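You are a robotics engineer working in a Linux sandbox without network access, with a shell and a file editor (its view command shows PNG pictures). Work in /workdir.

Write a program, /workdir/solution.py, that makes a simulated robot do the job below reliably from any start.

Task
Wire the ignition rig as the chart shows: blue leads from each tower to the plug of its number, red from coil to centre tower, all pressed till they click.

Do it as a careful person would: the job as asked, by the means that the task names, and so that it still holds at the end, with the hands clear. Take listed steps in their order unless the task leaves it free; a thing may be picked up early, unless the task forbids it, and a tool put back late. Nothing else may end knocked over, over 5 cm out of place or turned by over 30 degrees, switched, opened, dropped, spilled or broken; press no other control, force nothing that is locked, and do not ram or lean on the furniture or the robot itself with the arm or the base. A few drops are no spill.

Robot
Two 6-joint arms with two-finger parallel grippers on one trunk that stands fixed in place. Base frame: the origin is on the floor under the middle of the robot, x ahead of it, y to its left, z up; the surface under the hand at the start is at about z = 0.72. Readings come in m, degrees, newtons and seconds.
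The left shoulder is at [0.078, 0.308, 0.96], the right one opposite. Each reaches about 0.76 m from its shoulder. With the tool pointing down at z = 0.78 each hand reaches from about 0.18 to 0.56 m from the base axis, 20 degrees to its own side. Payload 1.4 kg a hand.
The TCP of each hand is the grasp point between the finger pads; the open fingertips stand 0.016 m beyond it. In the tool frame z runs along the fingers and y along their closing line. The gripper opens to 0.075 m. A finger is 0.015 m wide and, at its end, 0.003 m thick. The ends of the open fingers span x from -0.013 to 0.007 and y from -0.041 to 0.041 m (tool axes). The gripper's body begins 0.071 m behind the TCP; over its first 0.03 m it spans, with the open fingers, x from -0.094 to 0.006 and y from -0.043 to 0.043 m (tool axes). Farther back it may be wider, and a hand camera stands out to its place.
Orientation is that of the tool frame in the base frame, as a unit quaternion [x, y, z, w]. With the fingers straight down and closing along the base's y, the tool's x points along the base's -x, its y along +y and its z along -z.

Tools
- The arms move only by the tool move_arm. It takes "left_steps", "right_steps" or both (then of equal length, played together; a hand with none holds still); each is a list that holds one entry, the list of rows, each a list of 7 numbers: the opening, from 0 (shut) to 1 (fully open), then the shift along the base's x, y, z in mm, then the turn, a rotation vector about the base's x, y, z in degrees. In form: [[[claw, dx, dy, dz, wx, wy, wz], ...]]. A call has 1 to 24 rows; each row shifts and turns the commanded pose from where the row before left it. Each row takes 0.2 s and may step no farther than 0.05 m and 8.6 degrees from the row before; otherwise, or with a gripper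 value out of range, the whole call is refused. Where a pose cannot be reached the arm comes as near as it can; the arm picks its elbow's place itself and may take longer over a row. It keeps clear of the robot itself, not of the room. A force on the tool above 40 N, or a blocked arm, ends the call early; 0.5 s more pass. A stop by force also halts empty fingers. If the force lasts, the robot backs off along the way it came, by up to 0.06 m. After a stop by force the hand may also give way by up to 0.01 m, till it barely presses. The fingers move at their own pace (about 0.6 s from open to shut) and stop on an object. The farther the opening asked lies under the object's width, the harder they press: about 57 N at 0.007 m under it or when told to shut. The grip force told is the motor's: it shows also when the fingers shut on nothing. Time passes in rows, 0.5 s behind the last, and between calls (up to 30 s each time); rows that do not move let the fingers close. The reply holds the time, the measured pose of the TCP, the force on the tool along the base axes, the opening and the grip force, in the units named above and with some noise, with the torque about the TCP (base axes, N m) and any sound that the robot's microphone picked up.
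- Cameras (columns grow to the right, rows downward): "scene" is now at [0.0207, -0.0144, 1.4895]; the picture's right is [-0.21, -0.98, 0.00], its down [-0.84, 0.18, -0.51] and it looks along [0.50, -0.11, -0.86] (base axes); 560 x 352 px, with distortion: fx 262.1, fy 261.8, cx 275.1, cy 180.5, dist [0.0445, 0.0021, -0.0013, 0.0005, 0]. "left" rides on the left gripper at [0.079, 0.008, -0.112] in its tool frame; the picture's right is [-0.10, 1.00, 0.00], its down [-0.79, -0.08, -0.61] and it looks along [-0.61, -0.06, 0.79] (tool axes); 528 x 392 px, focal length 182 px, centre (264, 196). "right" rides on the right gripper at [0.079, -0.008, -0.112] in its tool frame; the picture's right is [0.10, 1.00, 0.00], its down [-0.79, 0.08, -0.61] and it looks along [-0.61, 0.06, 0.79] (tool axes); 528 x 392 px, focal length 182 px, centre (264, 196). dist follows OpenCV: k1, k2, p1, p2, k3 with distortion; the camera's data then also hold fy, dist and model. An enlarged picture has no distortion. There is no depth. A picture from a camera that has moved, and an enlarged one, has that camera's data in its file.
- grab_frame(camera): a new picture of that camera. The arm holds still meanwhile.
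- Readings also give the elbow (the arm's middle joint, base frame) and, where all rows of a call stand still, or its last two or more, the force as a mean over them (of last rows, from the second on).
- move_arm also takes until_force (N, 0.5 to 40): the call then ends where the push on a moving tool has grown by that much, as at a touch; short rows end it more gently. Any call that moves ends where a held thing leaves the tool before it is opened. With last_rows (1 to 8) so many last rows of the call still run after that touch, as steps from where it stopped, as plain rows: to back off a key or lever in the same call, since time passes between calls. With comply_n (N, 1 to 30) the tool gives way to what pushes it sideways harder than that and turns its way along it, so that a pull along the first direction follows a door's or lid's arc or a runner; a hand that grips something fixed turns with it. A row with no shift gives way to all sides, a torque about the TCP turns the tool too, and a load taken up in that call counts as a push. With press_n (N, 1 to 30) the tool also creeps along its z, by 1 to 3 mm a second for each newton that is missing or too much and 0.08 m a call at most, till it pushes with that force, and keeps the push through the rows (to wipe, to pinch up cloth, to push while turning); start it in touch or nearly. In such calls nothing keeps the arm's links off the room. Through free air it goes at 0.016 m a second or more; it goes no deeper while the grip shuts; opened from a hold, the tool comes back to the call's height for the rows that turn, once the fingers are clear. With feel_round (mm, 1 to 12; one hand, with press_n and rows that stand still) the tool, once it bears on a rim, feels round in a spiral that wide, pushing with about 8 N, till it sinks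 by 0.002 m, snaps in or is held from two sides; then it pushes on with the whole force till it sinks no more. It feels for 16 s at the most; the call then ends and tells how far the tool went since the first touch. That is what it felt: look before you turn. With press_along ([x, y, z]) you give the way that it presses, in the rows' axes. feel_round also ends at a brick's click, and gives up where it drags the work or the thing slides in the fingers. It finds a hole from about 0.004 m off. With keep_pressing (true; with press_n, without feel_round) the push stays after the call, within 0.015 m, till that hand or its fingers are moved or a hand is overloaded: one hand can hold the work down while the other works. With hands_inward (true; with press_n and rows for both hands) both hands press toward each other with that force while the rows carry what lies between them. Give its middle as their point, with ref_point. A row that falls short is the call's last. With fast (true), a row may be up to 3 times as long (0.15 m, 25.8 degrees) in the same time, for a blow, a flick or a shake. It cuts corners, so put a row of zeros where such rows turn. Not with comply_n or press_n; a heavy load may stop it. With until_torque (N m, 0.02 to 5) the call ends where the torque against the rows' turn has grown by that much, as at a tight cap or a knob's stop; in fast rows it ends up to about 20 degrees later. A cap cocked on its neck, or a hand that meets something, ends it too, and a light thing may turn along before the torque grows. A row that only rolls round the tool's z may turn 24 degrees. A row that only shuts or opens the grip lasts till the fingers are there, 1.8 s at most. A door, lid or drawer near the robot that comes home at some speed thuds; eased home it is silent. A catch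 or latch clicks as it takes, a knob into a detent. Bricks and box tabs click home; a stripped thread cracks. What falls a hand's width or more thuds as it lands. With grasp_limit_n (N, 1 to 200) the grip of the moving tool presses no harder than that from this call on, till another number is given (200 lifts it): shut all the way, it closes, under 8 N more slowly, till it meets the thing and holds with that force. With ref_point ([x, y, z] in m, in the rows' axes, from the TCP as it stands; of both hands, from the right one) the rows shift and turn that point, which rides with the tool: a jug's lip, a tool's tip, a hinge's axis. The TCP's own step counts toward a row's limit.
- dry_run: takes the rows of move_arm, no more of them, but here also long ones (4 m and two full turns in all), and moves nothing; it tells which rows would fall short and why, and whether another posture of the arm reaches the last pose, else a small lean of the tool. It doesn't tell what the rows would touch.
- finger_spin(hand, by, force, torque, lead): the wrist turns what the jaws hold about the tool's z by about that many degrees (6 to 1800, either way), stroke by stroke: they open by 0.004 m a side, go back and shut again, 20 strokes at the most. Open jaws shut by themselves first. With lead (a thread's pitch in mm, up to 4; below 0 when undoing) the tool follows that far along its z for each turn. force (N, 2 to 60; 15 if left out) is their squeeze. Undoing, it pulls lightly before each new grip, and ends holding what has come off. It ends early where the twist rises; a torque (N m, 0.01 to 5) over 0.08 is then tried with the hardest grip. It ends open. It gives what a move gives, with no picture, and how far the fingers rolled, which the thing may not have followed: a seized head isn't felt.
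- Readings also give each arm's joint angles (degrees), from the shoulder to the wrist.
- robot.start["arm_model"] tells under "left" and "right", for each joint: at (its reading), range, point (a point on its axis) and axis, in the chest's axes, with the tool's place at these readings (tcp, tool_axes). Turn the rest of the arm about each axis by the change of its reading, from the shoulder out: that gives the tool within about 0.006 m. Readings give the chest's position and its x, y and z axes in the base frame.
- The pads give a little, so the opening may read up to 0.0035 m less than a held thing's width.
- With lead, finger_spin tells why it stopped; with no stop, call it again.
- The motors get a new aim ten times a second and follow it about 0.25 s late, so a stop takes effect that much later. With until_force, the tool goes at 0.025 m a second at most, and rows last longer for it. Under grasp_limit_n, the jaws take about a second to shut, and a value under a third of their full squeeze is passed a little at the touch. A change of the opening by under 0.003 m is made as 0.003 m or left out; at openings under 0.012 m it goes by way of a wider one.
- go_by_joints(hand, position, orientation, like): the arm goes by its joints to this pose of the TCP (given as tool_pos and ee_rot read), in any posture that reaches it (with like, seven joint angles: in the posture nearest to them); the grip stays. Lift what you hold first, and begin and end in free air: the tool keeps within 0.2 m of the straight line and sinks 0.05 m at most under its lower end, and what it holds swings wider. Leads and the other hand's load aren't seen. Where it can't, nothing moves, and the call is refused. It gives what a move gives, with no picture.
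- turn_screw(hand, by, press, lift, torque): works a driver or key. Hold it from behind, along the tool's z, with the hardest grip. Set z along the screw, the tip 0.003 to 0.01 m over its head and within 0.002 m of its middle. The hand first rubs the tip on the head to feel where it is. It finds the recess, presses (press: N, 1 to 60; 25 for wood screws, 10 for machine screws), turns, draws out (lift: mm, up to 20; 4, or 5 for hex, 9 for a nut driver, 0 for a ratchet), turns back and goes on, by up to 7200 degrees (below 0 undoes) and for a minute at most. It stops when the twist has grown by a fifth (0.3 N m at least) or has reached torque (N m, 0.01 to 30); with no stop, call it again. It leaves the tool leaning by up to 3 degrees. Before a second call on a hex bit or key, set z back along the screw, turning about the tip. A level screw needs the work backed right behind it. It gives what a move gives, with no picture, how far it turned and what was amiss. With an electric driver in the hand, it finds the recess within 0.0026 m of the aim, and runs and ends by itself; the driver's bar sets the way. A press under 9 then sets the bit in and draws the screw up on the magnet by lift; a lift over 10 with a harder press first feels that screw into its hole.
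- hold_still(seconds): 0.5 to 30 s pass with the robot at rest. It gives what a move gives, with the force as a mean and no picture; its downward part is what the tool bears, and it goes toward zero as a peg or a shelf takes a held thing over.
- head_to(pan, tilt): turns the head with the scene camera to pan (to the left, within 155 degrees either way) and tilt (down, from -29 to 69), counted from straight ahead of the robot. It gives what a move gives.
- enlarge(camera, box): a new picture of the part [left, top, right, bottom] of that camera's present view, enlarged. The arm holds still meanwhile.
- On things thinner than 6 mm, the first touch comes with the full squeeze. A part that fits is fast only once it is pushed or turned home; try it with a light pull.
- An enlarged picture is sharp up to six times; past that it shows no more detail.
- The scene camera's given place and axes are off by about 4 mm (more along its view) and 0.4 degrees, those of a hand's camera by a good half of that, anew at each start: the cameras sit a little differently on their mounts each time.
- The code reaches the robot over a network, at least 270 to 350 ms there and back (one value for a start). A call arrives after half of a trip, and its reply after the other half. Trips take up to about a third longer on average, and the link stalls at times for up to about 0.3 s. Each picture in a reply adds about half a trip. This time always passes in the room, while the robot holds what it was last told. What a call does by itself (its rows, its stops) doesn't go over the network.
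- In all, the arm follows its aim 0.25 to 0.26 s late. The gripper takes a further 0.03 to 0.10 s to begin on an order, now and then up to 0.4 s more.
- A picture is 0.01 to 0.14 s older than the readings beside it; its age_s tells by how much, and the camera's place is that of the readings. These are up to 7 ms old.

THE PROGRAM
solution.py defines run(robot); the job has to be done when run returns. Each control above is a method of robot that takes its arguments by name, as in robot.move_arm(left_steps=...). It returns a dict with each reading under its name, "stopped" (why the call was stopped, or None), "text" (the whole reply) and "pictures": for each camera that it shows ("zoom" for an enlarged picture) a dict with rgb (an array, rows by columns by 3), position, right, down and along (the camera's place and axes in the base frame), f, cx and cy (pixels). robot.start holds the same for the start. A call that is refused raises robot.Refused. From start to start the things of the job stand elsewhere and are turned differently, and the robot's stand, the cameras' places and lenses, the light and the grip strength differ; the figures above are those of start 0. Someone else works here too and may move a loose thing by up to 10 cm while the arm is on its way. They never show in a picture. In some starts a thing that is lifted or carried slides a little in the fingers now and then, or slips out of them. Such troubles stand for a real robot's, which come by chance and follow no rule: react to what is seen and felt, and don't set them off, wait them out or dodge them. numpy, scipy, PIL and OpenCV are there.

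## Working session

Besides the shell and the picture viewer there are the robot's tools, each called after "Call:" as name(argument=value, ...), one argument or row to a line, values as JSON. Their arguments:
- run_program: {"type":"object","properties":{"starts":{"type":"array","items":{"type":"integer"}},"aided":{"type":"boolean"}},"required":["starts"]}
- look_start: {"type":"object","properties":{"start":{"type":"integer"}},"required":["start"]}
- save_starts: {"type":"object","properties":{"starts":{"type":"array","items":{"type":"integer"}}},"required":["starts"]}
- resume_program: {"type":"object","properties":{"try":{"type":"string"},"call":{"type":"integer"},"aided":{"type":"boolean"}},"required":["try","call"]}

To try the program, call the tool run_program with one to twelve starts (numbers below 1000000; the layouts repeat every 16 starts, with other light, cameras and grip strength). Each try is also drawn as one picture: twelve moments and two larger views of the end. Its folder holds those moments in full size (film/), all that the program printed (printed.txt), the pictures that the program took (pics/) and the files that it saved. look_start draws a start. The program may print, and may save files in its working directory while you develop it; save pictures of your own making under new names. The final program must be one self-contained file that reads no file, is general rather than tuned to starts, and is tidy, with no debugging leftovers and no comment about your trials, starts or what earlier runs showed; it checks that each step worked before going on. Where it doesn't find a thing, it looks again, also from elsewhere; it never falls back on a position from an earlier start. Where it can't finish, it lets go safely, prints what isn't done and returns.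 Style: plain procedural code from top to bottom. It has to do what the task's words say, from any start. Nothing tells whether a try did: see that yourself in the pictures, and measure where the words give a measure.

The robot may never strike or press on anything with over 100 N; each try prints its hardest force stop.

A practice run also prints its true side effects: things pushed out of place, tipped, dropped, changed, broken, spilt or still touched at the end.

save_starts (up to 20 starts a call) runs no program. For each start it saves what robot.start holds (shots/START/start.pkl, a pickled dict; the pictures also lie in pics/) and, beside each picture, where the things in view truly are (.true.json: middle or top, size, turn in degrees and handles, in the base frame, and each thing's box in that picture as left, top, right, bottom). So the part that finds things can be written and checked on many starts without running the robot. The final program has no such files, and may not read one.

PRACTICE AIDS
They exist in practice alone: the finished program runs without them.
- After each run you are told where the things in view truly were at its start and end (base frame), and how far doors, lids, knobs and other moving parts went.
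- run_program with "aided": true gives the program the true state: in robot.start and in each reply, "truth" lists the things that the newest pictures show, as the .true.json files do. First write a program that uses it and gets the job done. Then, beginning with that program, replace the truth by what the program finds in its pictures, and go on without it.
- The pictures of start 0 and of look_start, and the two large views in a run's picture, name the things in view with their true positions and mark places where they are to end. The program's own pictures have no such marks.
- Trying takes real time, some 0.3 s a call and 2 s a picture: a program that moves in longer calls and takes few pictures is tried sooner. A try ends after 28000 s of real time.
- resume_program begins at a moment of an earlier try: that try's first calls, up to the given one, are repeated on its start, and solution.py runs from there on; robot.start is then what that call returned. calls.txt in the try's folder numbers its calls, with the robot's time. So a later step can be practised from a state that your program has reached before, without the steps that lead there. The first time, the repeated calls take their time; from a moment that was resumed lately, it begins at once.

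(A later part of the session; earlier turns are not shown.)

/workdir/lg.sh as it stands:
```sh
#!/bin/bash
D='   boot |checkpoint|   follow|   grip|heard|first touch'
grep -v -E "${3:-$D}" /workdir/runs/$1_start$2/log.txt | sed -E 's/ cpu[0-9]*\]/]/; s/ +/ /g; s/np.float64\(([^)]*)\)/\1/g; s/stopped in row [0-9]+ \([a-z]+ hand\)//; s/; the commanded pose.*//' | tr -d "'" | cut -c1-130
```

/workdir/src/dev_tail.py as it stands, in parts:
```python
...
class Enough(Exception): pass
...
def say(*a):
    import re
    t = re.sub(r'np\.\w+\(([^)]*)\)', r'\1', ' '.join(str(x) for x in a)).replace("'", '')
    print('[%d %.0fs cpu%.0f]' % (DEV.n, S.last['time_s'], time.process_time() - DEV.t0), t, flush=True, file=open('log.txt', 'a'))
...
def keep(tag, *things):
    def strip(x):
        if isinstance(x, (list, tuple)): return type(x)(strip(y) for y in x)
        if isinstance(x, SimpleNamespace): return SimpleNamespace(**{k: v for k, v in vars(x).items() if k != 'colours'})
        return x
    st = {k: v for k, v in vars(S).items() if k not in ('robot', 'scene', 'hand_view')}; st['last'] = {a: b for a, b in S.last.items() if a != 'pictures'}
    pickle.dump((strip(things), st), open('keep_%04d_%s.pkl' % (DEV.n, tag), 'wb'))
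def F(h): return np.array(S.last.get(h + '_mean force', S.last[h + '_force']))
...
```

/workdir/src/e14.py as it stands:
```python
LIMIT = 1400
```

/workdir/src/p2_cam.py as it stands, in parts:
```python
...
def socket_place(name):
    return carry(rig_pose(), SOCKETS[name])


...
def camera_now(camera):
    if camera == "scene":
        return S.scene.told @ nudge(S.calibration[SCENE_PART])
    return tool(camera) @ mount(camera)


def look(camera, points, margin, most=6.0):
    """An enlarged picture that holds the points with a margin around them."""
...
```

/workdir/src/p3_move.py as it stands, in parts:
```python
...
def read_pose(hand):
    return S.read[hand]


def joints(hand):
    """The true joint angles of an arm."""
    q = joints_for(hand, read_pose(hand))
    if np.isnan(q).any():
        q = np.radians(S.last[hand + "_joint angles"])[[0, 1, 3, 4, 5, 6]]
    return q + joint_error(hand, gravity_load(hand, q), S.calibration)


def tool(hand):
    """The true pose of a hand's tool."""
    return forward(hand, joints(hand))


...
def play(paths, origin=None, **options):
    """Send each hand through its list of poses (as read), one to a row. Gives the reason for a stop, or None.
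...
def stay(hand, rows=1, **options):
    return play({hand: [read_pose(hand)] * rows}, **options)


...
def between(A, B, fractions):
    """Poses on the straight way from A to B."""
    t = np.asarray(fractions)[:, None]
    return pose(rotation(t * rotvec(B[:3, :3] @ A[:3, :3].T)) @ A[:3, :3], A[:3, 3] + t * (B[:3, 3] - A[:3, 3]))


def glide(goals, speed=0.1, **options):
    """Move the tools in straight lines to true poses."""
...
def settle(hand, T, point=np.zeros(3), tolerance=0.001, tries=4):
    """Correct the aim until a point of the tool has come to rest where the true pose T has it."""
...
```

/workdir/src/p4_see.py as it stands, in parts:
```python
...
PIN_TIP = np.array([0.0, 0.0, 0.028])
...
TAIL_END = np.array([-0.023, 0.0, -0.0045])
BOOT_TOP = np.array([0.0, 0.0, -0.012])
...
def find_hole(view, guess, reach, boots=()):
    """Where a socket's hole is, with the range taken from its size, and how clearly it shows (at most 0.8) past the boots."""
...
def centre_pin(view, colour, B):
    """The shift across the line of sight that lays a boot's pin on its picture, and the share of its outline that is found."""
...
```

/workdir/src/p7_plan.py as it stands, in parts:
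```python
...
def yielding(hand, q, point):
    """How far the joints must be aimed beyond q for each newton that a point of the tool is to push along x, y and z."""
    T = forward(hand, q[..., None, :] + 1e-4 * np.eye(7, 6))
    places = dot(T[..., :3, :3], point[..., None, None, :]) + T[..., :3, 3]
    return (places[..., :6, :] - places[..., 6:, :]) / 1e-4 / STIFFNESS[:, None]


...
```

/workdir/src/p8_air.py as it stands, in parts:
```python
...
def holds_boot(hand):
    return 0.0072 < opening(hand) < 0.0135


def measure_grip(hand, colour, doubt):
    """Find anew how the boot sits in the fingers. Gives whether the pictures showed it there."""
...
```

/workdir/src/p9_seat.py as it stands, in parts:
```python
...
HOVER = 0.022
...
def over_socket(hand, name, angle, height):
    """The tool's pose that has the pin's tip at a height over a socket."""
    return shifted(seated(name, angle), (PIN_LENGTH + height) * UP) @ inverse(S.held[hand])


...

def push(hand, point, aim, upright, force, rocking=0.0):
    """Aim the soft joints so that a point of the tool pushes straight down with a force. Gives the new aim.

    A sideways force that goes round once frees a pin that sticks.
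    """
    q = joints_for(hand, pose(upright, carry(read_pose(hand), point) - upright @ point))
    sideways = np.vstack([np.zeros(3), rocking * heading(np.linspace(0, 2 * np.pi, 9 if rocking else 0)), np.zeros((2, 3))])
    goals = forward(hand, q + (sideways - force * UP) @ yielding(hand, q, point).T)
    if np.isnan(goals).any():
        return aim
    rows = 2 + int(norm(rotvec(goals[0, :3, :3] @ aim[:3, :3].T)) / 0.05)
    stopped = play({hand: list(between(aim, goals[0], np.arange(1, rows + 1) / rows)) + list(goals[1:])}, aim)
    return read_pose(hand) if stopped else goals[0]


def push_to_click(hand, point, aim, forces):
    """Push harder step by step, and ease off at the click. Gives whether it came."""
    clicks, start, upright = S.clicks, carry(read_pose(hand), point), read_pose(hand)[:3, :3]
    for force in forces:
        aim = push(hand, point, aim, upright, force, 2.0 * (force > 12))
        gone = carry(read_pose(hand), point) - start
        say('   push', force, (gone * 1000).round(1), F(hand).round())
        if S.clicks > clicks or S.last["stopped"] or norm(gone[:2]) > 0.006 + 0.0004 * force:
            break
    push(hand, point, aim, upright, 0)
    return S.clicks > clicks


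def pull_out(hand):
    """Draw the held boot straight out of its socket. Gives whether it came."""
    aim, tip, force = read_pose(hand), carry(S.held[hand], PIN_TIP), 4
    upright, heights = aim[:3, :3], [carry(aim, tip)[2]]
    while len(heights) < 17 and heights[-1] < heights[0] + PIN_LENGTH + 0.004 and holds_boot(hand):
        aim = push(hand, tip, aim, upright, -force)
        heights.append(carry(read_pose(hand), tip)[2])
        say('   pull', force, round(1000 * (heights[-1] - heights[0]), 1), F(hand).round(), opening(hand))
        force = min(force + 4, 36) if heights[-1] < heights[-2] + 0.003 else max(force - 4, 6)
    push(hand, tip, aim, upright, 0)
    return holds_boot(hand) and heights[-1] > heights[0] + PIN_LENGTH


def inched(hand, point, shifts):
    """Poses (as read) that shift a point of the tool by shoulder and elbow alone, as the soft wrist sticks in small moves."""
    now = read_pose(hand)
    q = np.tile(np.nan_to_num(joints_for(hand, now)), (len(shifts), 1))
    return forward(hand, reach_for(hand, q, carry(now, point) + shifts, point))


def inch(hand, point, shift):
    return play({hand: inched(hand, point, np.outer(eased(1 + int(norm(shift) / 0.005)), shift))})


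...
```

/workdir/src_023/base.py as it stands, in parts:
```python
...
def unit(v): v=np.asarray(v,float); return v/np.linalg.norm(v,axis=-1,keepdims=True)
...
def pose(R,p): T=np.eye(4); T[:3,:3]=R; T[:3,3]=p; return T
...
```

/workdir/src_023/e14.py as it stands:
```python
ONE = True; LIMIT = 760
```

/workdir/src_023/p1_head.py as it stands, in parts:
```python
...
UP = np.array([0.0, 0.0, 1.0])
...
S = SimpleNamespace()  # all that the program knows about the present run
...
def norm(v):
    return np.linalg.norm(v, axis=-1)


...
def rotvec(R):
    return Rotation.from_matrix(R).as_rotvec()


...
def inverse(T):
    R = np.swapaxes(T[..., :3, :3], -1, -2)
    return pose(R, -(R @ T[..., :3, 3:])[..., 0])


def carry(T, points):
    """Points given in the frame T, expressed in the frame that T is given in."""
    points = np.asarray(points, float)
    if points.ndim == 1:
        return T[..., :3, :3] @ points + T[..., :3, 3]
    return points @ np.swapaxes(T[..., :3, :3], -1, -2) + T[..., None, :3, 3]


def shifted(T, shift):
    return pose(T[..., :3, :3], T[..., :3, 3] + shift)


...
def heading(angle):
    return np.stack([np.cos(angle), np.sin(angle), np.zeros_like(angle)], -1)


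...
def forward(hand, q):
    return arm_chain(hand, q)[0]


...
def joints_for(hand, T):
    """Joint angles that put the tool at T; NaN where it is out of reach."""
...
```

Call:
run_program(
  starts=[1],
)

```text
start 1: the program ran to its end; ended at 91 s after 52 calls; force stops 0; side effects: none; picture: runs/028_start1/film.png
truly, at the start (base frame, m): blue ignition lead middle [0.426, 0.066, 0.738]; black boot middle [0.273, 0.055, 0.746], turned -90.0 degrees; black boot middle [0.579, 0.055, 0.746], turned 90.0 degrees; blue ignition lead middle [0.515, 0.145, 0.74]; black boot middle [0.364, 0.112, 0.728], turned -160.0 degrees; black boot middle [0.633, 0.112, 0.728], turned 65.0 degrees; blue ignition lead middle [0.483, 0.061, 0.731]; black boot middle [0.387, 0.044, 0.729], turned -121.0 degrees; black boot middle [0.53, 0.014, 0.73], turned 45.0 degrees; blue ignition lead middle [0.496, -0.284, 0.725]; black boot middle [0.353, -0.352, 0.728], turned 9.0 degrees; black boot middle [0.601, -0.253, 0.728], turned -84.0 degrees; blue ignition lead middle [0.427, -0.456, 0.734]; black boot middle [0.309, -0.43, 0.728], turned -61.0 degrees; blue ignition lead middle [0.395, -0.35, 0.729]; black boot middle [0.253, -0.434, 0.728], turned -49.0 degrees
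truly, at the end (base frame, m): blue ignition lead middle [0.426, 0.066, 0.738]; black boot middle [0.273, 0.055, 0.746], turned -90.0 degrees; black boot middle [0.579, 0.055, 0.746], turned 90.0 degrees; blue ignition lead middle [0.515, 0.145, 0.74]; black boot middle [0.364, 0.112, 0.728], turned -160.0 degrees; black boot middle [0.633, 0.112, 0.728], turned 65.0 degrees; blue ignition lead middle [0.483, 0.061, 0.731]; black boot middle [0.387, 0.044, 0.729], turned -121.0 degrees; black boot middle [0.53, 0.014, 0.73], turned 45.0 degrees; blue ignition lead middle [0.496, -0.284, 0.725]; black boot middle [0.353, -0.352, 0.728], turned 9.0 degrees; black boot middle [0.601, -0.253, 0.728], turned -84.0 degrees; blue ignition lead middle [0.427, -0.456, 0.734]; black boot middle [0.309, -0.43, 0.728], turned -61.0 degrees; black boot middle [0.503, -0.376, 0.727], turned -62.0 degrees; blue ignition lead middle [0.395, -0.35, 0.729]
```

```bash
cd /workdir; sed -E 's/^\[[^]]*\] //' runs/028_start1/log.txt
```

```text
start  0.00 -0.20  0.80 -1.20 -0.70  0.50 |  -2.9  -0.9   0.3 [-10.   7.  -4.]
zero  0.00 -0.20  0.90 -1.20 -0.70  0.50 |  -2.9  -0.9   0.3 [-9.  6. -3.]
zero  0.00 -0.20  0.90 -1.20 -0.70  0.50 |  -2.8  -0.9   0.3 [-8.  6. -3.]
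zero  0.00 -0.20  0.90 -1.20 -0.70  0.50 |  -2.8  -0.9   0.3 [-8.  5. -3.]
zero  0.00 -0.20  0.90 -1.20 -0.70  0.50 |  -2.8  -0.9   0.3 [-7.  5. -3.]
zero  0.00 -0.20  0.90 -1.20 -0.70  0.50 |  -2.7  -0.9   0.3 [-7.  5. -2.]
zero  0.00 -0.20  0.90 -1.20 -0.70  0.50 |  -2.7  -0.9   0.3 [-6.  5. -2.]
zero  0.00 -0.20  0.90 -1.20 -0.70  0.50 |  -2.7  -0.9   0.3 [-6.  4. -2.]
zero  0.00 -0.20  0.90 -1.20 -0.70  0.50 |  -2.6  -0.9   0.3 [-6.  4. -2.]
zero  0.00 -0.20  1.00 -1.20 -0.70  0.50 |  -2.6  -0.9   0.3 [-5.  4. -2.]
zero  0.00 -0.20  1.00 -1.20 -0.70  0.50 |  -2.6  -0.9   0.3 [-5.  4. -1.]
zero6  0.00 -0.30  1.00 -1.20 -0.70  0.50 |  -2.5  -0.9   0.3 [-5.  3. -1.]
zero6  0.00 -0.30  1.00 -1.20 -0.70  0.50 |  -2.5  -0.9   0.2 [-4.  3. -1.]
zero6  0.00 -0.30  1.00 -1.20 -0.70  0.50 |  -2.4  -0.9   0.2 [-4.  2. -1.]
zero6  0.00 -0.30  1.00 -1.20 -0.70  0.50 |  -2.4  -0.9   0.1 [-4.  2. -1.]
zero6  0.00 -0.30  1.00 -1.20 -0.70  0.50 |  -2.2  -1.0  -0.1 [-3.  2. -1.]
zero6  0.00 -0.30  1.00 -1.20 -0.70  0.50 |  -2.2  -1.0  -0.1 [-3.  2. -0.]
wait  0.00 -0.30  1.00 -1.20 -0.70  0.50 |  -2.2  -1.0  -0.2 [-3.  2. -0.]
wait  0.00 -0.30  1.00 -1.20 -0.70  0.50 |  -2.1  -1.0  -0.2 [-2.  1. -0.]
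wait  0.00 -0.30  1.00 -1.20 -0.70  0.50 |  -2.1  -1.0  -0.3 [-2.  2. -0.]
wait  0.00 -0.30  1.00 -1.20 -0.70  0.50 |  -2.1  -1.0  -0.3 [-2.  1. -0.]
wait  0.00 -0.30  1.00 -1.20 -0.70  0.50 |  -2.1  -1.0  -0.3 [-2.  1. -0.]
wait  0.00 -0.30  1.00 -1.10 -0.70  0.50 |  -2.0  -1.0  -0.4 [-2.  1. -0.]
stroke  0.10  0.20  0.20 -0.30 -0.30  0.50 |  -1.5  -1.1   2.1 [-7.  4. -2.]
stroke  0.10 -0.30  1.20 -0.20 -0.20  0.50 |   0.6  -2.6   3.8 [-9.  6. -4.]
stroke  0.10 -0.10  0.70 -0.10 -0.20  0.40 |   0.3  -2.1   3.0 [-0. -0.  2.]
stroke  0.00  0.70 -0.80  0.30 -0.20  0.30 |  -1.3   0.1   1.9 [-9.  6. -4.]
stroke  0.00  0.30 -0.30  0.50 -0.20  0.30 |   0.1  -1.7   1.6 [ 4. -3.  4.]
stroke  0.10  0.70 -1.10  0.30 -0.30  0.30 |  -2.1  -0.6   0.5 [ 3. -3.  3.]
stroke  0.10  0.50 -0.30  0.20 -0.20  0.30 |  -1.1  -1.2   2.9 [-2.  1.  1.]
stroke  0.20  0.40 -0.30  0.20 -0.20  0.30 |  -1.4  -1.9   2.0 [-10.   8.  -5.]
stroke+3  0.10  0.60 -0.70  0.60 -0.20  0.30 |  -0.8  -1.4   2.8 [-8.  5. -3.]
stroke+3  0.10  0.20  0.10  0.50 -0.20  0.30 |   0.6  -2.5   3.6 [-5.  3. -1.]
stroke+3  0.00  0.40 -0.70  0.00 -0.20  0.30 |  -2.0  -0.2  -0.4 [ 1. -2.  2.]
stroke+3  0.00  0.80 -0.90  0.20 -0.20  0.30 |  -2.1   0.3   2.0 [-2.  1.  1.]
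stroke+3  0.00  1.00 -1.20  0.50 -0.20  0.30 |  -1.6   0.2   2.6 [-2.  1. -0.]
stroke+3  0.00  0.50 -0.50  0.80 -0.20  0.30 |   0.7  -1.1   3.1 [-5.  3. -1.]
stroke+3  0.00  0.70 -0.60  0.50 -0.20  0.30 |  -0.5  -0.6   4.0 [ 0. -1.  1.]
stroke+3  0.00  0.10  0.70 -0.10 -0.20  0.30 |   0.2  -1.4   4.5 [-6.  5. -2.]
ab  0.00  0.10  0.70 -0.10 -0.20  0.20 |   0.2  -1.4   4.4 [-6.  4. -2.]
ab -0.05  0.10  0.40  0.00 -0.20  0.20 |   0.2  -0.8   3.5 [ 2. -2.  3.]
ab -0.10  0.10  0.30 -0.10 -0.20  0.20 |  -0.1  -0.2   2.7 [-7.  5. -3.]
ab -0.05  0.10  0.40 -0.10 -0.20  0.20 |   0.2  -0.7   3.0 [ 0. -0.  0.]
ab -0.10  0.10  0.30 -0.10 -0.20  0.20 |   0.3  -0.2   2.7 [-5.  3. -3.]
ab -0.05  0.10 -0.10  0.00 -0.20  0.20 |  -0.6  -0.7   0.5 [ 2. -2.  1.]
ab  0.00  0.00  0.30 -0.10 -0.20  0.20 |   0.3  -0.6   1.8 [-7.  6. -4.]
ab -0.05  0.10  0.50 -0.10 -0.20  0.20 |   0.4  -0.8   3.1 [ 1. -2.  1.]
ab  0.00  0.00  0.50 -0.10 -0.20  0.20 |   0.4  -0.8   3.0 [-6.  3. -3.]
ab -0.05  0.00  0.70 -0.10 -0.20  0.20 |   0.5  -1.3   3.8 [-8.  6. -5.]
ab  0.00  0.20 -0.20  0.00 -0.20  0.20 |  -0.5   0.2   0.3 [ 8. -6.  3.]
ab -0.05  0.10  0.00 -0.10 -0.20  0.20 |  -0.1  -0.1   0.8 [-5.  2. -4.]
```

```bash
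cd /workdir; cp -r src src_026
python3 - <<'E'
import re
s=open('src/p9_seat.py').read()
a=s.index('def push(hand'); b=s.index('def push_to_click')
s=s[:a]+'''def bear(hand, point, aim, upright, forces):
    """Aim the soft joints so that a point of the tool exerts the forces, one to a row. Gives the new aim."""
    q = joints_for(hand, pose(upright, carry(read_pose(hand), point) - upright @ point))
    goals = forward(hand, q + np.asarray(forces) @ yielding(hand, q, point).T)
    if np.isnan(goals).any():
        return aim
    rows = 1 + int(norm(rotvec(goals[0, :3, :3] @ aim[:3, :3].T)) / 0.05)
    stopped = play({hand: list(between(aim, goals[0], np.arange(1, rows + 1) / rows)) + list(goals[1:])}, aim)
    return read_pose(hand) if stopped else goals[-1]


def pushing(force, rocking=0.0):
    """The forces of a push straight down; a sideways force that goes round once frees a pin that sticks."""
    return np.vstack([np.zeros(3), rocking * heading(np.linspace(0, 2 * np.pi, 7 if rocking else 0)), np.zeros((2, 3))]) - force * UP


'''+s[b:]
s=s.replace("aim = push(hand, point, aim, upright, force, 2.0 * (force > 12))","aim = bear(hand, point, aim, upright, pushing(force, 2.0 * (force > 12)))")
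s=s.replace("    push(hand, point, aim, upright, 0)\n","    bear(hand, point, aim, upright, pushing(0))\n")
s=s.replace("aim = push(hand, tip, aim, upright, -force)","aim = bear(hand, tip, aim, upright, pushing(-force))")
s=s.replace("    push(hand, tip, aim, upright, 0)\n","    bear(hand, tip, aim, upright, pushing(0))\n")
open('src/p9_seat.py','w').write(s)
E
cat > src/e17.py <<'E'

def sight(hand, colour, hole, reach):
    B = tool(hand) @ S.held[hand]
    view = look(hand, np.vstack([hole, carry(B, np.array([PIN_TIP, TAIL_END, BOOT_TOP]))]), 0.017)
    B = tool(hand) @ S.held[hand]
    shift, share = centre_pin(view, colour, B)
    if share > 0.55: B = shifted(B, shift)
    found, score = find_hole(view, hole, reach, [B])
    keep('pin', view, B, found)
    return B, found, share, score

def land(hand, name, colour):
    hole = socket_place(name)
    for step in range(6):
        B, found, share, score = sight(hand, colour, hole, 0.012 if step == 0 else 0.006)
        if share > 0.6: S.held[hand] = inverse(tool(hand)) @ B
        if score > 0.28: hole = found
        point = carry(S.held[hand], PIN_TIP); offset = carry(tool(hand), point) - hole
        say('   pin', (offset * 1000).round(1), round(score, 2), round(share, 2))
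        if offset[2] < 0.012 and norm(offset[:2]) < 0.004: break
        inch(hand, point, 0.007 * UP - offset)
    upright = read_pose(hand)[:3, :3]
    path = inched(hand, point, np.vstack([-offset * [1, 1, 0.3], -offset * [1, 1, 0.7], -offset, -offset - 0.003 * UP]))
    play({hand: path})
    return hole, point, path[-1], upright

def state(hand, colour, hole, point, tag):
    B, found, share, score = sight(hand, colour, hole, 0.007)
    tip = carry(B, PIN_TIP); way = camera_now(hand)[:3, 3] - tip; off = tip - found
    flat = off - way * off[2] / way[2]; read = carry(tool(hand), point) - hole
    say('   ' + tag, 'flat', (flat[:2] * 1000).round(1), 'z %.1f' % (off[2] * 1000), 'read', (read * 1000).round(1), round(score, 2), round(share, 2), F(hand).round())
    return flat, off, read

def method_drag(hand, colour, hole, point, aim, upright):
    aim = bear(hand, point, aim, upright, np.vstack([[[0, 0, -2], [0, 0, -4]], pushing(6, 1.5)]))
    f, before = 2.5, None
    for stroke in range(10):
        flat, off, read = state(hand, colour, hole, point, 'f%.1f' % f)
        if read[2] < -0.009: return aim, norm(read[:2]) < 0.008
        if norm(flat) > 0.008: return aim, False
        if before is not None and norm(flat - before) < 0.0006: f += 0.8
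        before = flat
        ramp = np.outer([0.4 * f, f - 1.2, f - 0.8, f - 0.4, f, f, 0.4 * f], unit(-flat)) - 4 * UP
        aim = bear(hand, point, aim, upright, np.vstack([ramp, pushing(7, 1.5)[:-1]]))
    return aim, False

def method_feel(hand, colour, hole, point, aim, upright, preload):
    if preload: aim = bear(hand, point, aim, upright, np.vstack([[[0, 0, -2], [0, 0, -4]], pushing(7)]))
    flat, off, read = state(hand, colour, hole, point, 'landed')
    if read[2] > -0.009:
        stay(hand, 12, press_along=[0, 0, -1], press_n=8, feel_round=4)
        say('   ', S.last['stopped'], S.last['text'].split('\n')[-1][:150])
        aim = read_pose(hand)
        state(hand, colour, hole, point, 'felt')
        for _ in range(2):
            aim = bear(hand, point, aim, upright, pushing(7, 1.5))
            flat, off, read = state(hand, colour, hole, point, 'pushed')
    return aim, read[2] < -0.009 and norm(read[:2]) < 0.008

def lift_out(hand, hole, point, aim, upright):
    aim = bear(hand, point, aim, upright, pushing(0))
    for k in range(6):
        z = (carry(tool(hand), point) - hole)[2]
        if z > 0.003: break
        inch(hand, point, (0.008 - z) * UP)

METHODS = 'DDDDFFLL'
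def insert(hand, name, angle, colour):
    for method in METHODS:
        T = over_socket(hand, name, angle, HOVER)
        if glide({hand: T}, 0.05) or not holds_boot(hand): return False
        settle(hand, T, carry(S.held[hand], PIN_TIP), 0.005, 2)
        t0 = S.last['time_s']
        hole, point, aim, upright = land(hand, name, colour)
        if method == 'D': aim, ok = method_drag(hand, colour, hole, point, aim, upright)
        else: aim, ok = method_feel(hand, colour, hole, point, aim, upright, method == 'L')
        say('RESULT', hand, method, ok, '%.0f' % (S.last['time_s'] - t0), 'q3 %.0f' % np.degrees(joints(hand)[2]))
        lift_out(hand, hole, point, aim, upright)
        glide({hand: shifted(tool(hand), 0.015 * UP)}, 0.05)
        measure_grip(hand, colour, 0.0012)
    raise Enough()
ONE = True
E
./mk.sh src/p[1-9]_*.py src/dev_tail.py src/e17.py; grep checkpoint runs/026_start0/log.txt | head -4
```

```text
[52 142s cpu2] checkpoint 
[112 266s cpu22] checkpoint 
[147 325s cpu32] checkpoint 
[282 472s cpu40] checkpoint 
```

Call:
resume_program(
  try="026_start0",
  call=147,
)

```text
start 0: the program ran to its end; ended at 1327 s after 562 calls; force stops 13, the hardest at 50 N; side effects: blue lead a is still touched; blue lead b is still touched; blue lead is still touched; picture: runs/029_start0/film.png
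truly, at the start (base frame, m): blue ignition lead middle [0.459, 0.083, 0.751]; black boot middle [0.393, 0.079, 0.731], turned -73.0 degrees; black boot middle [0.549, 0.088, 0.727], turned -96.0 degrees; blue ignition lead middle [0.484, 0.154, 0.73]; black boot middle [0.384, 0.166, 0.728], turned 104.0 degrees; black boot middle [0.573, 0.143, 0.728], turned 17.0 degrees; blue ignition lead middle [0.533, 0.12, 0.747]; black boot middle [0.404, 0.13, 0.738], turned -51.0 degrees; black boot middle [0.674, 0.146, 0.73], turned 87.0 degrees; blue ignition lead middle [0.564, -0.359, 0.736]; black boot middle [0.403, -0.362, 0.728], turned -56.0 degrees; black boot middle [0.687, -0.31, 0.728], turned 87.0 degrees; blue ignition lead middle [0.527, -0.369, 0.736]; black boot middle [0.468, -0.448, 0.729], turned -61.0 degrees; black boot middle [0.587, -0.297, 0.729], turned 138.0 degrees; blue ignition lead middle [0.534, -0.38, 0.732]
truly, at the end (base frame, m): blue ignition lead middle [0.459, 0.085, 0.749]; black boot middle [0.393, 0.08, 0.73], turned -72.0 degrees; black boot middle [0.549, 0.088, 0.727], turned -96.0 degrees; blue ignition lead middle [0.469, -0.22, 0.859]; black boot middle [0.524, -0.276, 0.869], turned -148.0 degrees; black boot middle [0.457, -0.157, 0.837], turned 153.0 degrees; blue ignition lead middle [0.522, 0.125, 0.749]; black boot middle [0.394, 0.139, 0.735], turned -51.0 degrees; black boot middle [0.665, 0.137, 0.731], turned 97.0 degrees; blue ignition lead middle [0.564, -0.359, 0.736]; black boot middle [0.403, -0.362, 0.728], turned -56.0 degrees; black boot middle [0.687, -0.31, 0.728], turned 87.0 degrees; blue ignition lead middle [0.527, -0.369, 0.736]; black boot middle [0.468, -0.448, 0.729], turned -61.0 degrees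; black boot middle [0.587, -0.297, 0.729], turned 138.0 degrees; blue ignition lead middle [0.534, -0.38, 0.732]
restored /workdir/runs/026_start0/ck_0147.pkl
plugged 0 time 1326 calls 709
```

```bash
cd /workdir; ./lg.sh 029 0 'checkpoint|follow' | sed -E 's/the force on the tool passed its limit//; s/\(the readings.*//'| cut -c1-120 | head -130
```

```text
[147 326s] waits {left: 0.2, right: 0.2}
[147 326s] seat left tower 1 {left: -20.0, right: -30.0} cost 0.7 [ 23. -31. -10.]
[147 326s] way 270 0.004
[152 342s] grip left [0.68 0.67] [ 0.4 0.8 -0.5] [ 1. -3. -4.]
[154 344s] pin [ 1.8 2.7 23.1] 0.69 0.76
[156 347s] pin [0.8 0.6 6.1] 0.68 0.71
[159 352s] f2.5 flat [-3.5 1.6] z -2.6 read [-0.7 0.5 -5.1] 0.45 0.81 [-7. 8. 4.]
[161 357s] f2.5 flat [-9.3 6.4] z -11.7 read [ 2.1 0.4 -12.8] 0.47 -0.16 [ 7. -8. 5.]
[161 357s] RESULT left D True 12 q3 37
[167 363s] grip left [0.65 0.7 ] [ 0.5 0.3 -0.8] [-1. 1. -1.]
[171 367s] pin [-4.2 5.2 15.6] 0.69 0.72
[173 369s] pin [ 4.5 -2.8 16.5] 0.7 0.75
[175 371s] pin [-1.6 2.9 1.2] 0.55 0.75
[178 377s] f2.5 flat [-5. 4.] z -6.5 read [ 1.3 -0.2 -7.6] 0.52 0.21 [ 9. -9. 3.]
[180 381s] f2.5 flat [-8.6 6.7] z -11.1 read [ 1.9 0.3 -12.7] 0.51 -0.17 [-2. 0. 2.]
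[180 381s] RESULT left D True 14 q3 32
[185 386s] grip left [0.65 0.67] [ 0.5 0.4 -0.7] [ 0. 0. -0.]
[189 390s] pin [ 0.2 1. 25.9] 0.7 0.77
[191 393s] pin [ 2.2 -0.4 13.1] 0.7 0.75
[193 394s] pin [-2. 3.7 1.7] 0.54 0.76
[195 396s] pin [-0.3 1.5 2.2] 0.61 0.73
[198 402s] f2.5 flat [0.3 7.3] z -1.9 read [ 1. 6.8 -5.2] 0.59 0.83 [ 7. -5. 4.]
[200 406s] f2.5 flat [-3.7 12.7] z -5.0 read [ 1.2 8.5 -7.2] 0.12 0.82 [ 7. -6. 8.]
[200 406s] RESULT left D False 16 q3 37
[206 412s] grip left [0.69 0.67] [ 0. -0.3 -0.3] [-1. -0. -0.]
[208 415s] pin [ 2.2 4.1 25.8] 0.7 0.77
[210 417s] pin [-0.6 3.9 6.5] 0.64 0.71
[213 422s] f2.5 flat [-5.3 4.1] z -6.8 read [ 2.7 -1.8 -8.3] 0.53 0.23 [ 5. -3. 7.]
[215 427s] f2.5 flat [-7.7 6.1] z -10.4 read [ 2. -0.5 -12.2] 0.51 0.06 [ 5. -4. 9.]
[215 427s] RESULT left D True 12 q3 29
[221 434s] grip left [0.68 0.69] [ 0.5 0.1 -0.6] [-0. 2. 2.]
[224 437s] pin [-1.3 1. 21.8] 0.69 0.78
[226 439s] pin [ 2.6 -1.8 12.7] 0.69 0.77
[228 441s] pin [-2. 2.3 2.7] 0.59 0.74
[230 443s] landed flat [ 2.5 -1.3] z 0.8 read [ 0.9 -0.7 0. ] 0.61 0.74 [ 2. -1. 2.]
[231 461s] {the left tool went since the first touch: [0.0004, 0.0004, -0.0045]}
[231 461s] None head pan, tilt: [-13.3, 55.2]
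[232 461s] felt flat [-10.6 7.4] z -12.3 read [ 0.3 0.7 -14.6] 0.42 -0.04 [-1. 2. 9.]
[234 465s] pushed flat [-15.9 19.8] z -17.2 read [ -1.9 1.1 -17.9] 0.17 -0.03 [ 0. 0. 20.]
[236 468s] pushed flat [-15.9 19.2] z -18.8 read [ -2.3 1. -18.7] 0.13 -0.01 [-4. 6. 20.]
[236 468s] RESULT left F True 32 q3 45
[243 477s] grip left [0.7 0.48] [-0.2 -0.1 0.3] [-2. 2. -1.]
[246 480s] pin [-0.2 3.6 21.5] 0.68 0.79
[248 482s] pin [ 3.2 -0.6 14.1] 0.7 0.76
[250 484s] pin [ 2.7 -0.2 9.3] 0.69 0.76
[252 486s] landed flat [-1.4 1.5] z -1.7 read [-0.3 0.5 -3.1] 0.49 0.75 [ 0. -0. 3.]
[253 504s] {the left tool went since the first touch: [0.0002, -0.0005, -0.0058]}
[253 504s] None head pan, tilt: [-13.3, 55.2]
[254 504s] felt flat [-13.4 9.1] z -11.6 read [ -0.7 -3.1 -14.5] 0.28 -0.17 [-1. 4. 10.]
[256 508s] pushed flat [-24.7 14.7] z -17.2 read [ -1.1 -1.3 -17.5] 0.12 -0.17 [ 3. 3. 18.]
[258 512s] pushed flat [-24.8 14.9] z -18.2 read [ -0.7 -1.2 -18.5] 0.13 -0.2 [-3. 10. 20.]
[258 512s] RESULT left F True 32 q3 55
[262 519s] STOP :  at 40 N 
[264 522s] STOP :  at 40 N 
[268 525s] grip left [0.3 0.32] [-0. 0. -0.9] [ 5. -0. 2.]
[269 527s] STOP :  at 43 N 
[269 527s] seat failed
[269 527s] waits {left: 0.5, right: 0.2}
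[269 527s] seat left tower 1 {left: 10.0, right: -40.0} cost 4.2 [ 27. -32. -6.]
[270 529s] STOP :  at 40 N 
[270 529s] seat failed
[270 529s] waits {left: 0.2, right: 0.2}
[270 529s] seat right plug 1 {left: 40.0, right: 50.0} cost 7.3 [ -7. -20. 2.]
[271 532s] STOP :  at 40 N 
[271 532s] seat failed
[271 532s] waits {left: 0.2, right: 0.2}
[271 532s] seat left tower 1 {left: 40.0, right: 20.0} cost 10.5 [ 27. -32. -6.]
[275 534s] grip left [0.63 0.15 0.56] [ 0.1 -0.2 0.2] [ 6. -3. 1.]
[275 534s] regrip [left]
[288 570s] boot 0.17 0
[288 570s] boot 0.12 0
[288 570s] boot 0.02 0
[288 570s] boot -0.01 0
[288 570s] boot 0.09 0
[288 570s] boot 0.15 0
[288 570s] boot 0.08 0
[288 570s] boot 0.13 0
[288 570s] boot -0.08 0
[288 570s] boot -0.01 0
[288 570s] boot -0.10 0
[288 570s] boot -0.07 0
[288 570s] boot -0.05 0
[288 570s] boot -0.10 0
[288 570s] boot -0.14 0
[288 570s] boot -0.02 0
[288 570s] scan [] 
[288 570s] take cost inf
[297 597s] boot 0.73 9
[297 597s] boot 0.73 9
[297 597s] boot 0.11 0
[297 597s] boot 0.12 0
[297 597s] boot 0.08 0
[297 597s] boot 0.01 0
[297 597s] boot -0.04 0
[297 597s] boot 0.09 0
[297 597s] boot -0.01 0
[297 597s] boot 0.03 0
[297 597s] scan [(0.73, 48)] 
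[297 597s] take cost 0.0 False [40. 10.]
[318 628s] closed 0.0104
[321 628s] grip left [0.67 0.69 0.49] [-0.6 -0.1 0.2] [ 1. 1. -1.]
[321 628s] plan cost 7.7
[321 628s] take None
[321 628s] waits {left: 0.2, right: 0.2}
[321 628s] seat left tower 1 {left: 40.0, right: 20.0} cost 7.7 [ 39. -11. -2.]
[326 638s] grip left [0.69 0.63 0.67] [-0.1 -0.3 0.4] [-1. -2. -1.]
[328 641s] pin [-1.3 3.9 22.1] 0.68 0.88
[330 643s] pin [0.4 1.3 7.3] 0.47 0.83
[333 648s] f2.5 flat [ 5.4 -3.4] z 1.0 read [ 4. -2.1 -1.8] 0.18 0.55 [ 1. -1. 5.]
[335 653s] f2.5 flat [-5.4 -1.6] z -2.7 read [ 3.4 -2.4 -3.2] 0.19 0.57 [ 3. -1. 10.]
[337 658s] f2.5 flat [-6.3 -1.7] z -2.2 read [ 3.4 -2.6 -3.5] 0.21 0.6 [-3. 5. 8.]
[339 662s] f2.5 flat [-5.7 -1.5] z -3.2 read [ 4.5 -2.6 -3.7] 0.2 0.55 [ 2. -2. 11.]
[341 667s] f2.5 flat [-5.5 -1.5] z -1.2 read [ 4.3 -2.9 -4. ] 0.23 0.51 [0. 2. 8.]
[343 672s] f3.3 flat [ 6.7 -4.3] z 0.1 read [ 4.6 -3.1 -3.8] 0.28 0.47 [ 1. -1. 10.]
[345 677s] f3.3 flat [-6.4 -1.4] z -3.6 read [ 4.8 -3.2 -4.1] 0.21 0.59 [-2. 2. 12.]
[347 682s] f3.3 flat [-6. -1.4] z -3.7 read [ 5.5 -2.9 -4. ] 0.21 0.58 [ 3. -1. 12.]
[349 686s] f4.1 flat [-6.4 -1.4] z -3.4 read [ 5.2 -3.5 -4.1] 0.22 0.6 [ 3. -1. 13.]
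[351 691s] f4.9 flat [-6.4 -1.5] z -3.1 read [ 5.5 -3.5 -4.3] 0.21 0.59 [ 3. -1. 12.]
[352 696s] RESULT left D False 55 q3 73
[358 701s] grip left [0.62 0.6 ] [ 0.5 -0.6 0.1] [-4. 2. 2.]
[361 705s] pin [-2.2 2.8 25.1] 0.29 0.81
[363 707s] pin [ 0.1 -0.4 12.3] 0.18 0.78
[365 709s] pin [ 1.4 -1. 8.6] 0.22 0.73
[368 714s] f2.5 flat [3. 0.4] z 3.6 read [-0.6 1.3 -1. ] 0.3 0.49 [-2. 2. 9.]
[370 719s] f2.5 flat [1.3 0.3] z 2.6 read [-1.2 1.4 -1.8] 0.27 0.48 [ 2. -1. 9.]
[372 723s] f2.5 flat [2.4 0.2] z 2.7 read [-1.4 1.2 -2.1] 0.28 0.48 [ 0. 1. 12.]
[374 728s] f2.5 flat [-4.5 0.2] z 1.7 read [-1.5 1.1 -2.2] 0.26 0.51 [ 1. -1. 11.]
[376 733s] f2.5 flat [-6.8 0.1] z 0.5 read [-1.6 0.9 -2. ] 0.25 0.5 [ 0. 1. 10.]
[378 738s] f2.5 flat [-7.4 0.1] z 0.8 read [-1.8 0.4 -2.2] 0.26 0.52 [-0. 1. 10.]
[380 742s] f3.3 flat [-8.3 0. ] z -0.6 read [-2.3 0.4 -2.6] 0.26 0.51 [ 0. 0. 12.]
```

```bash
cd /workdir && wc -l src/p*.py src/dev_tail.py src/e14.py src/e17.py
```

```text
   274 src/p1_head.py
   298 src/p2_cam.py
   241 src/p3_move.py
   219 src/p4_see.py
   215 src/p5_trace.py
   131 src/p6_pick.py
   137 src/p7_plan.py
   322 src/p8_air.py
   294 src/p9_seat.py
   148 src/p9_wire.py
    56 src/dev_tail.py
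     1 src/e14.py
    82 src/e17.py
  2418 total
```

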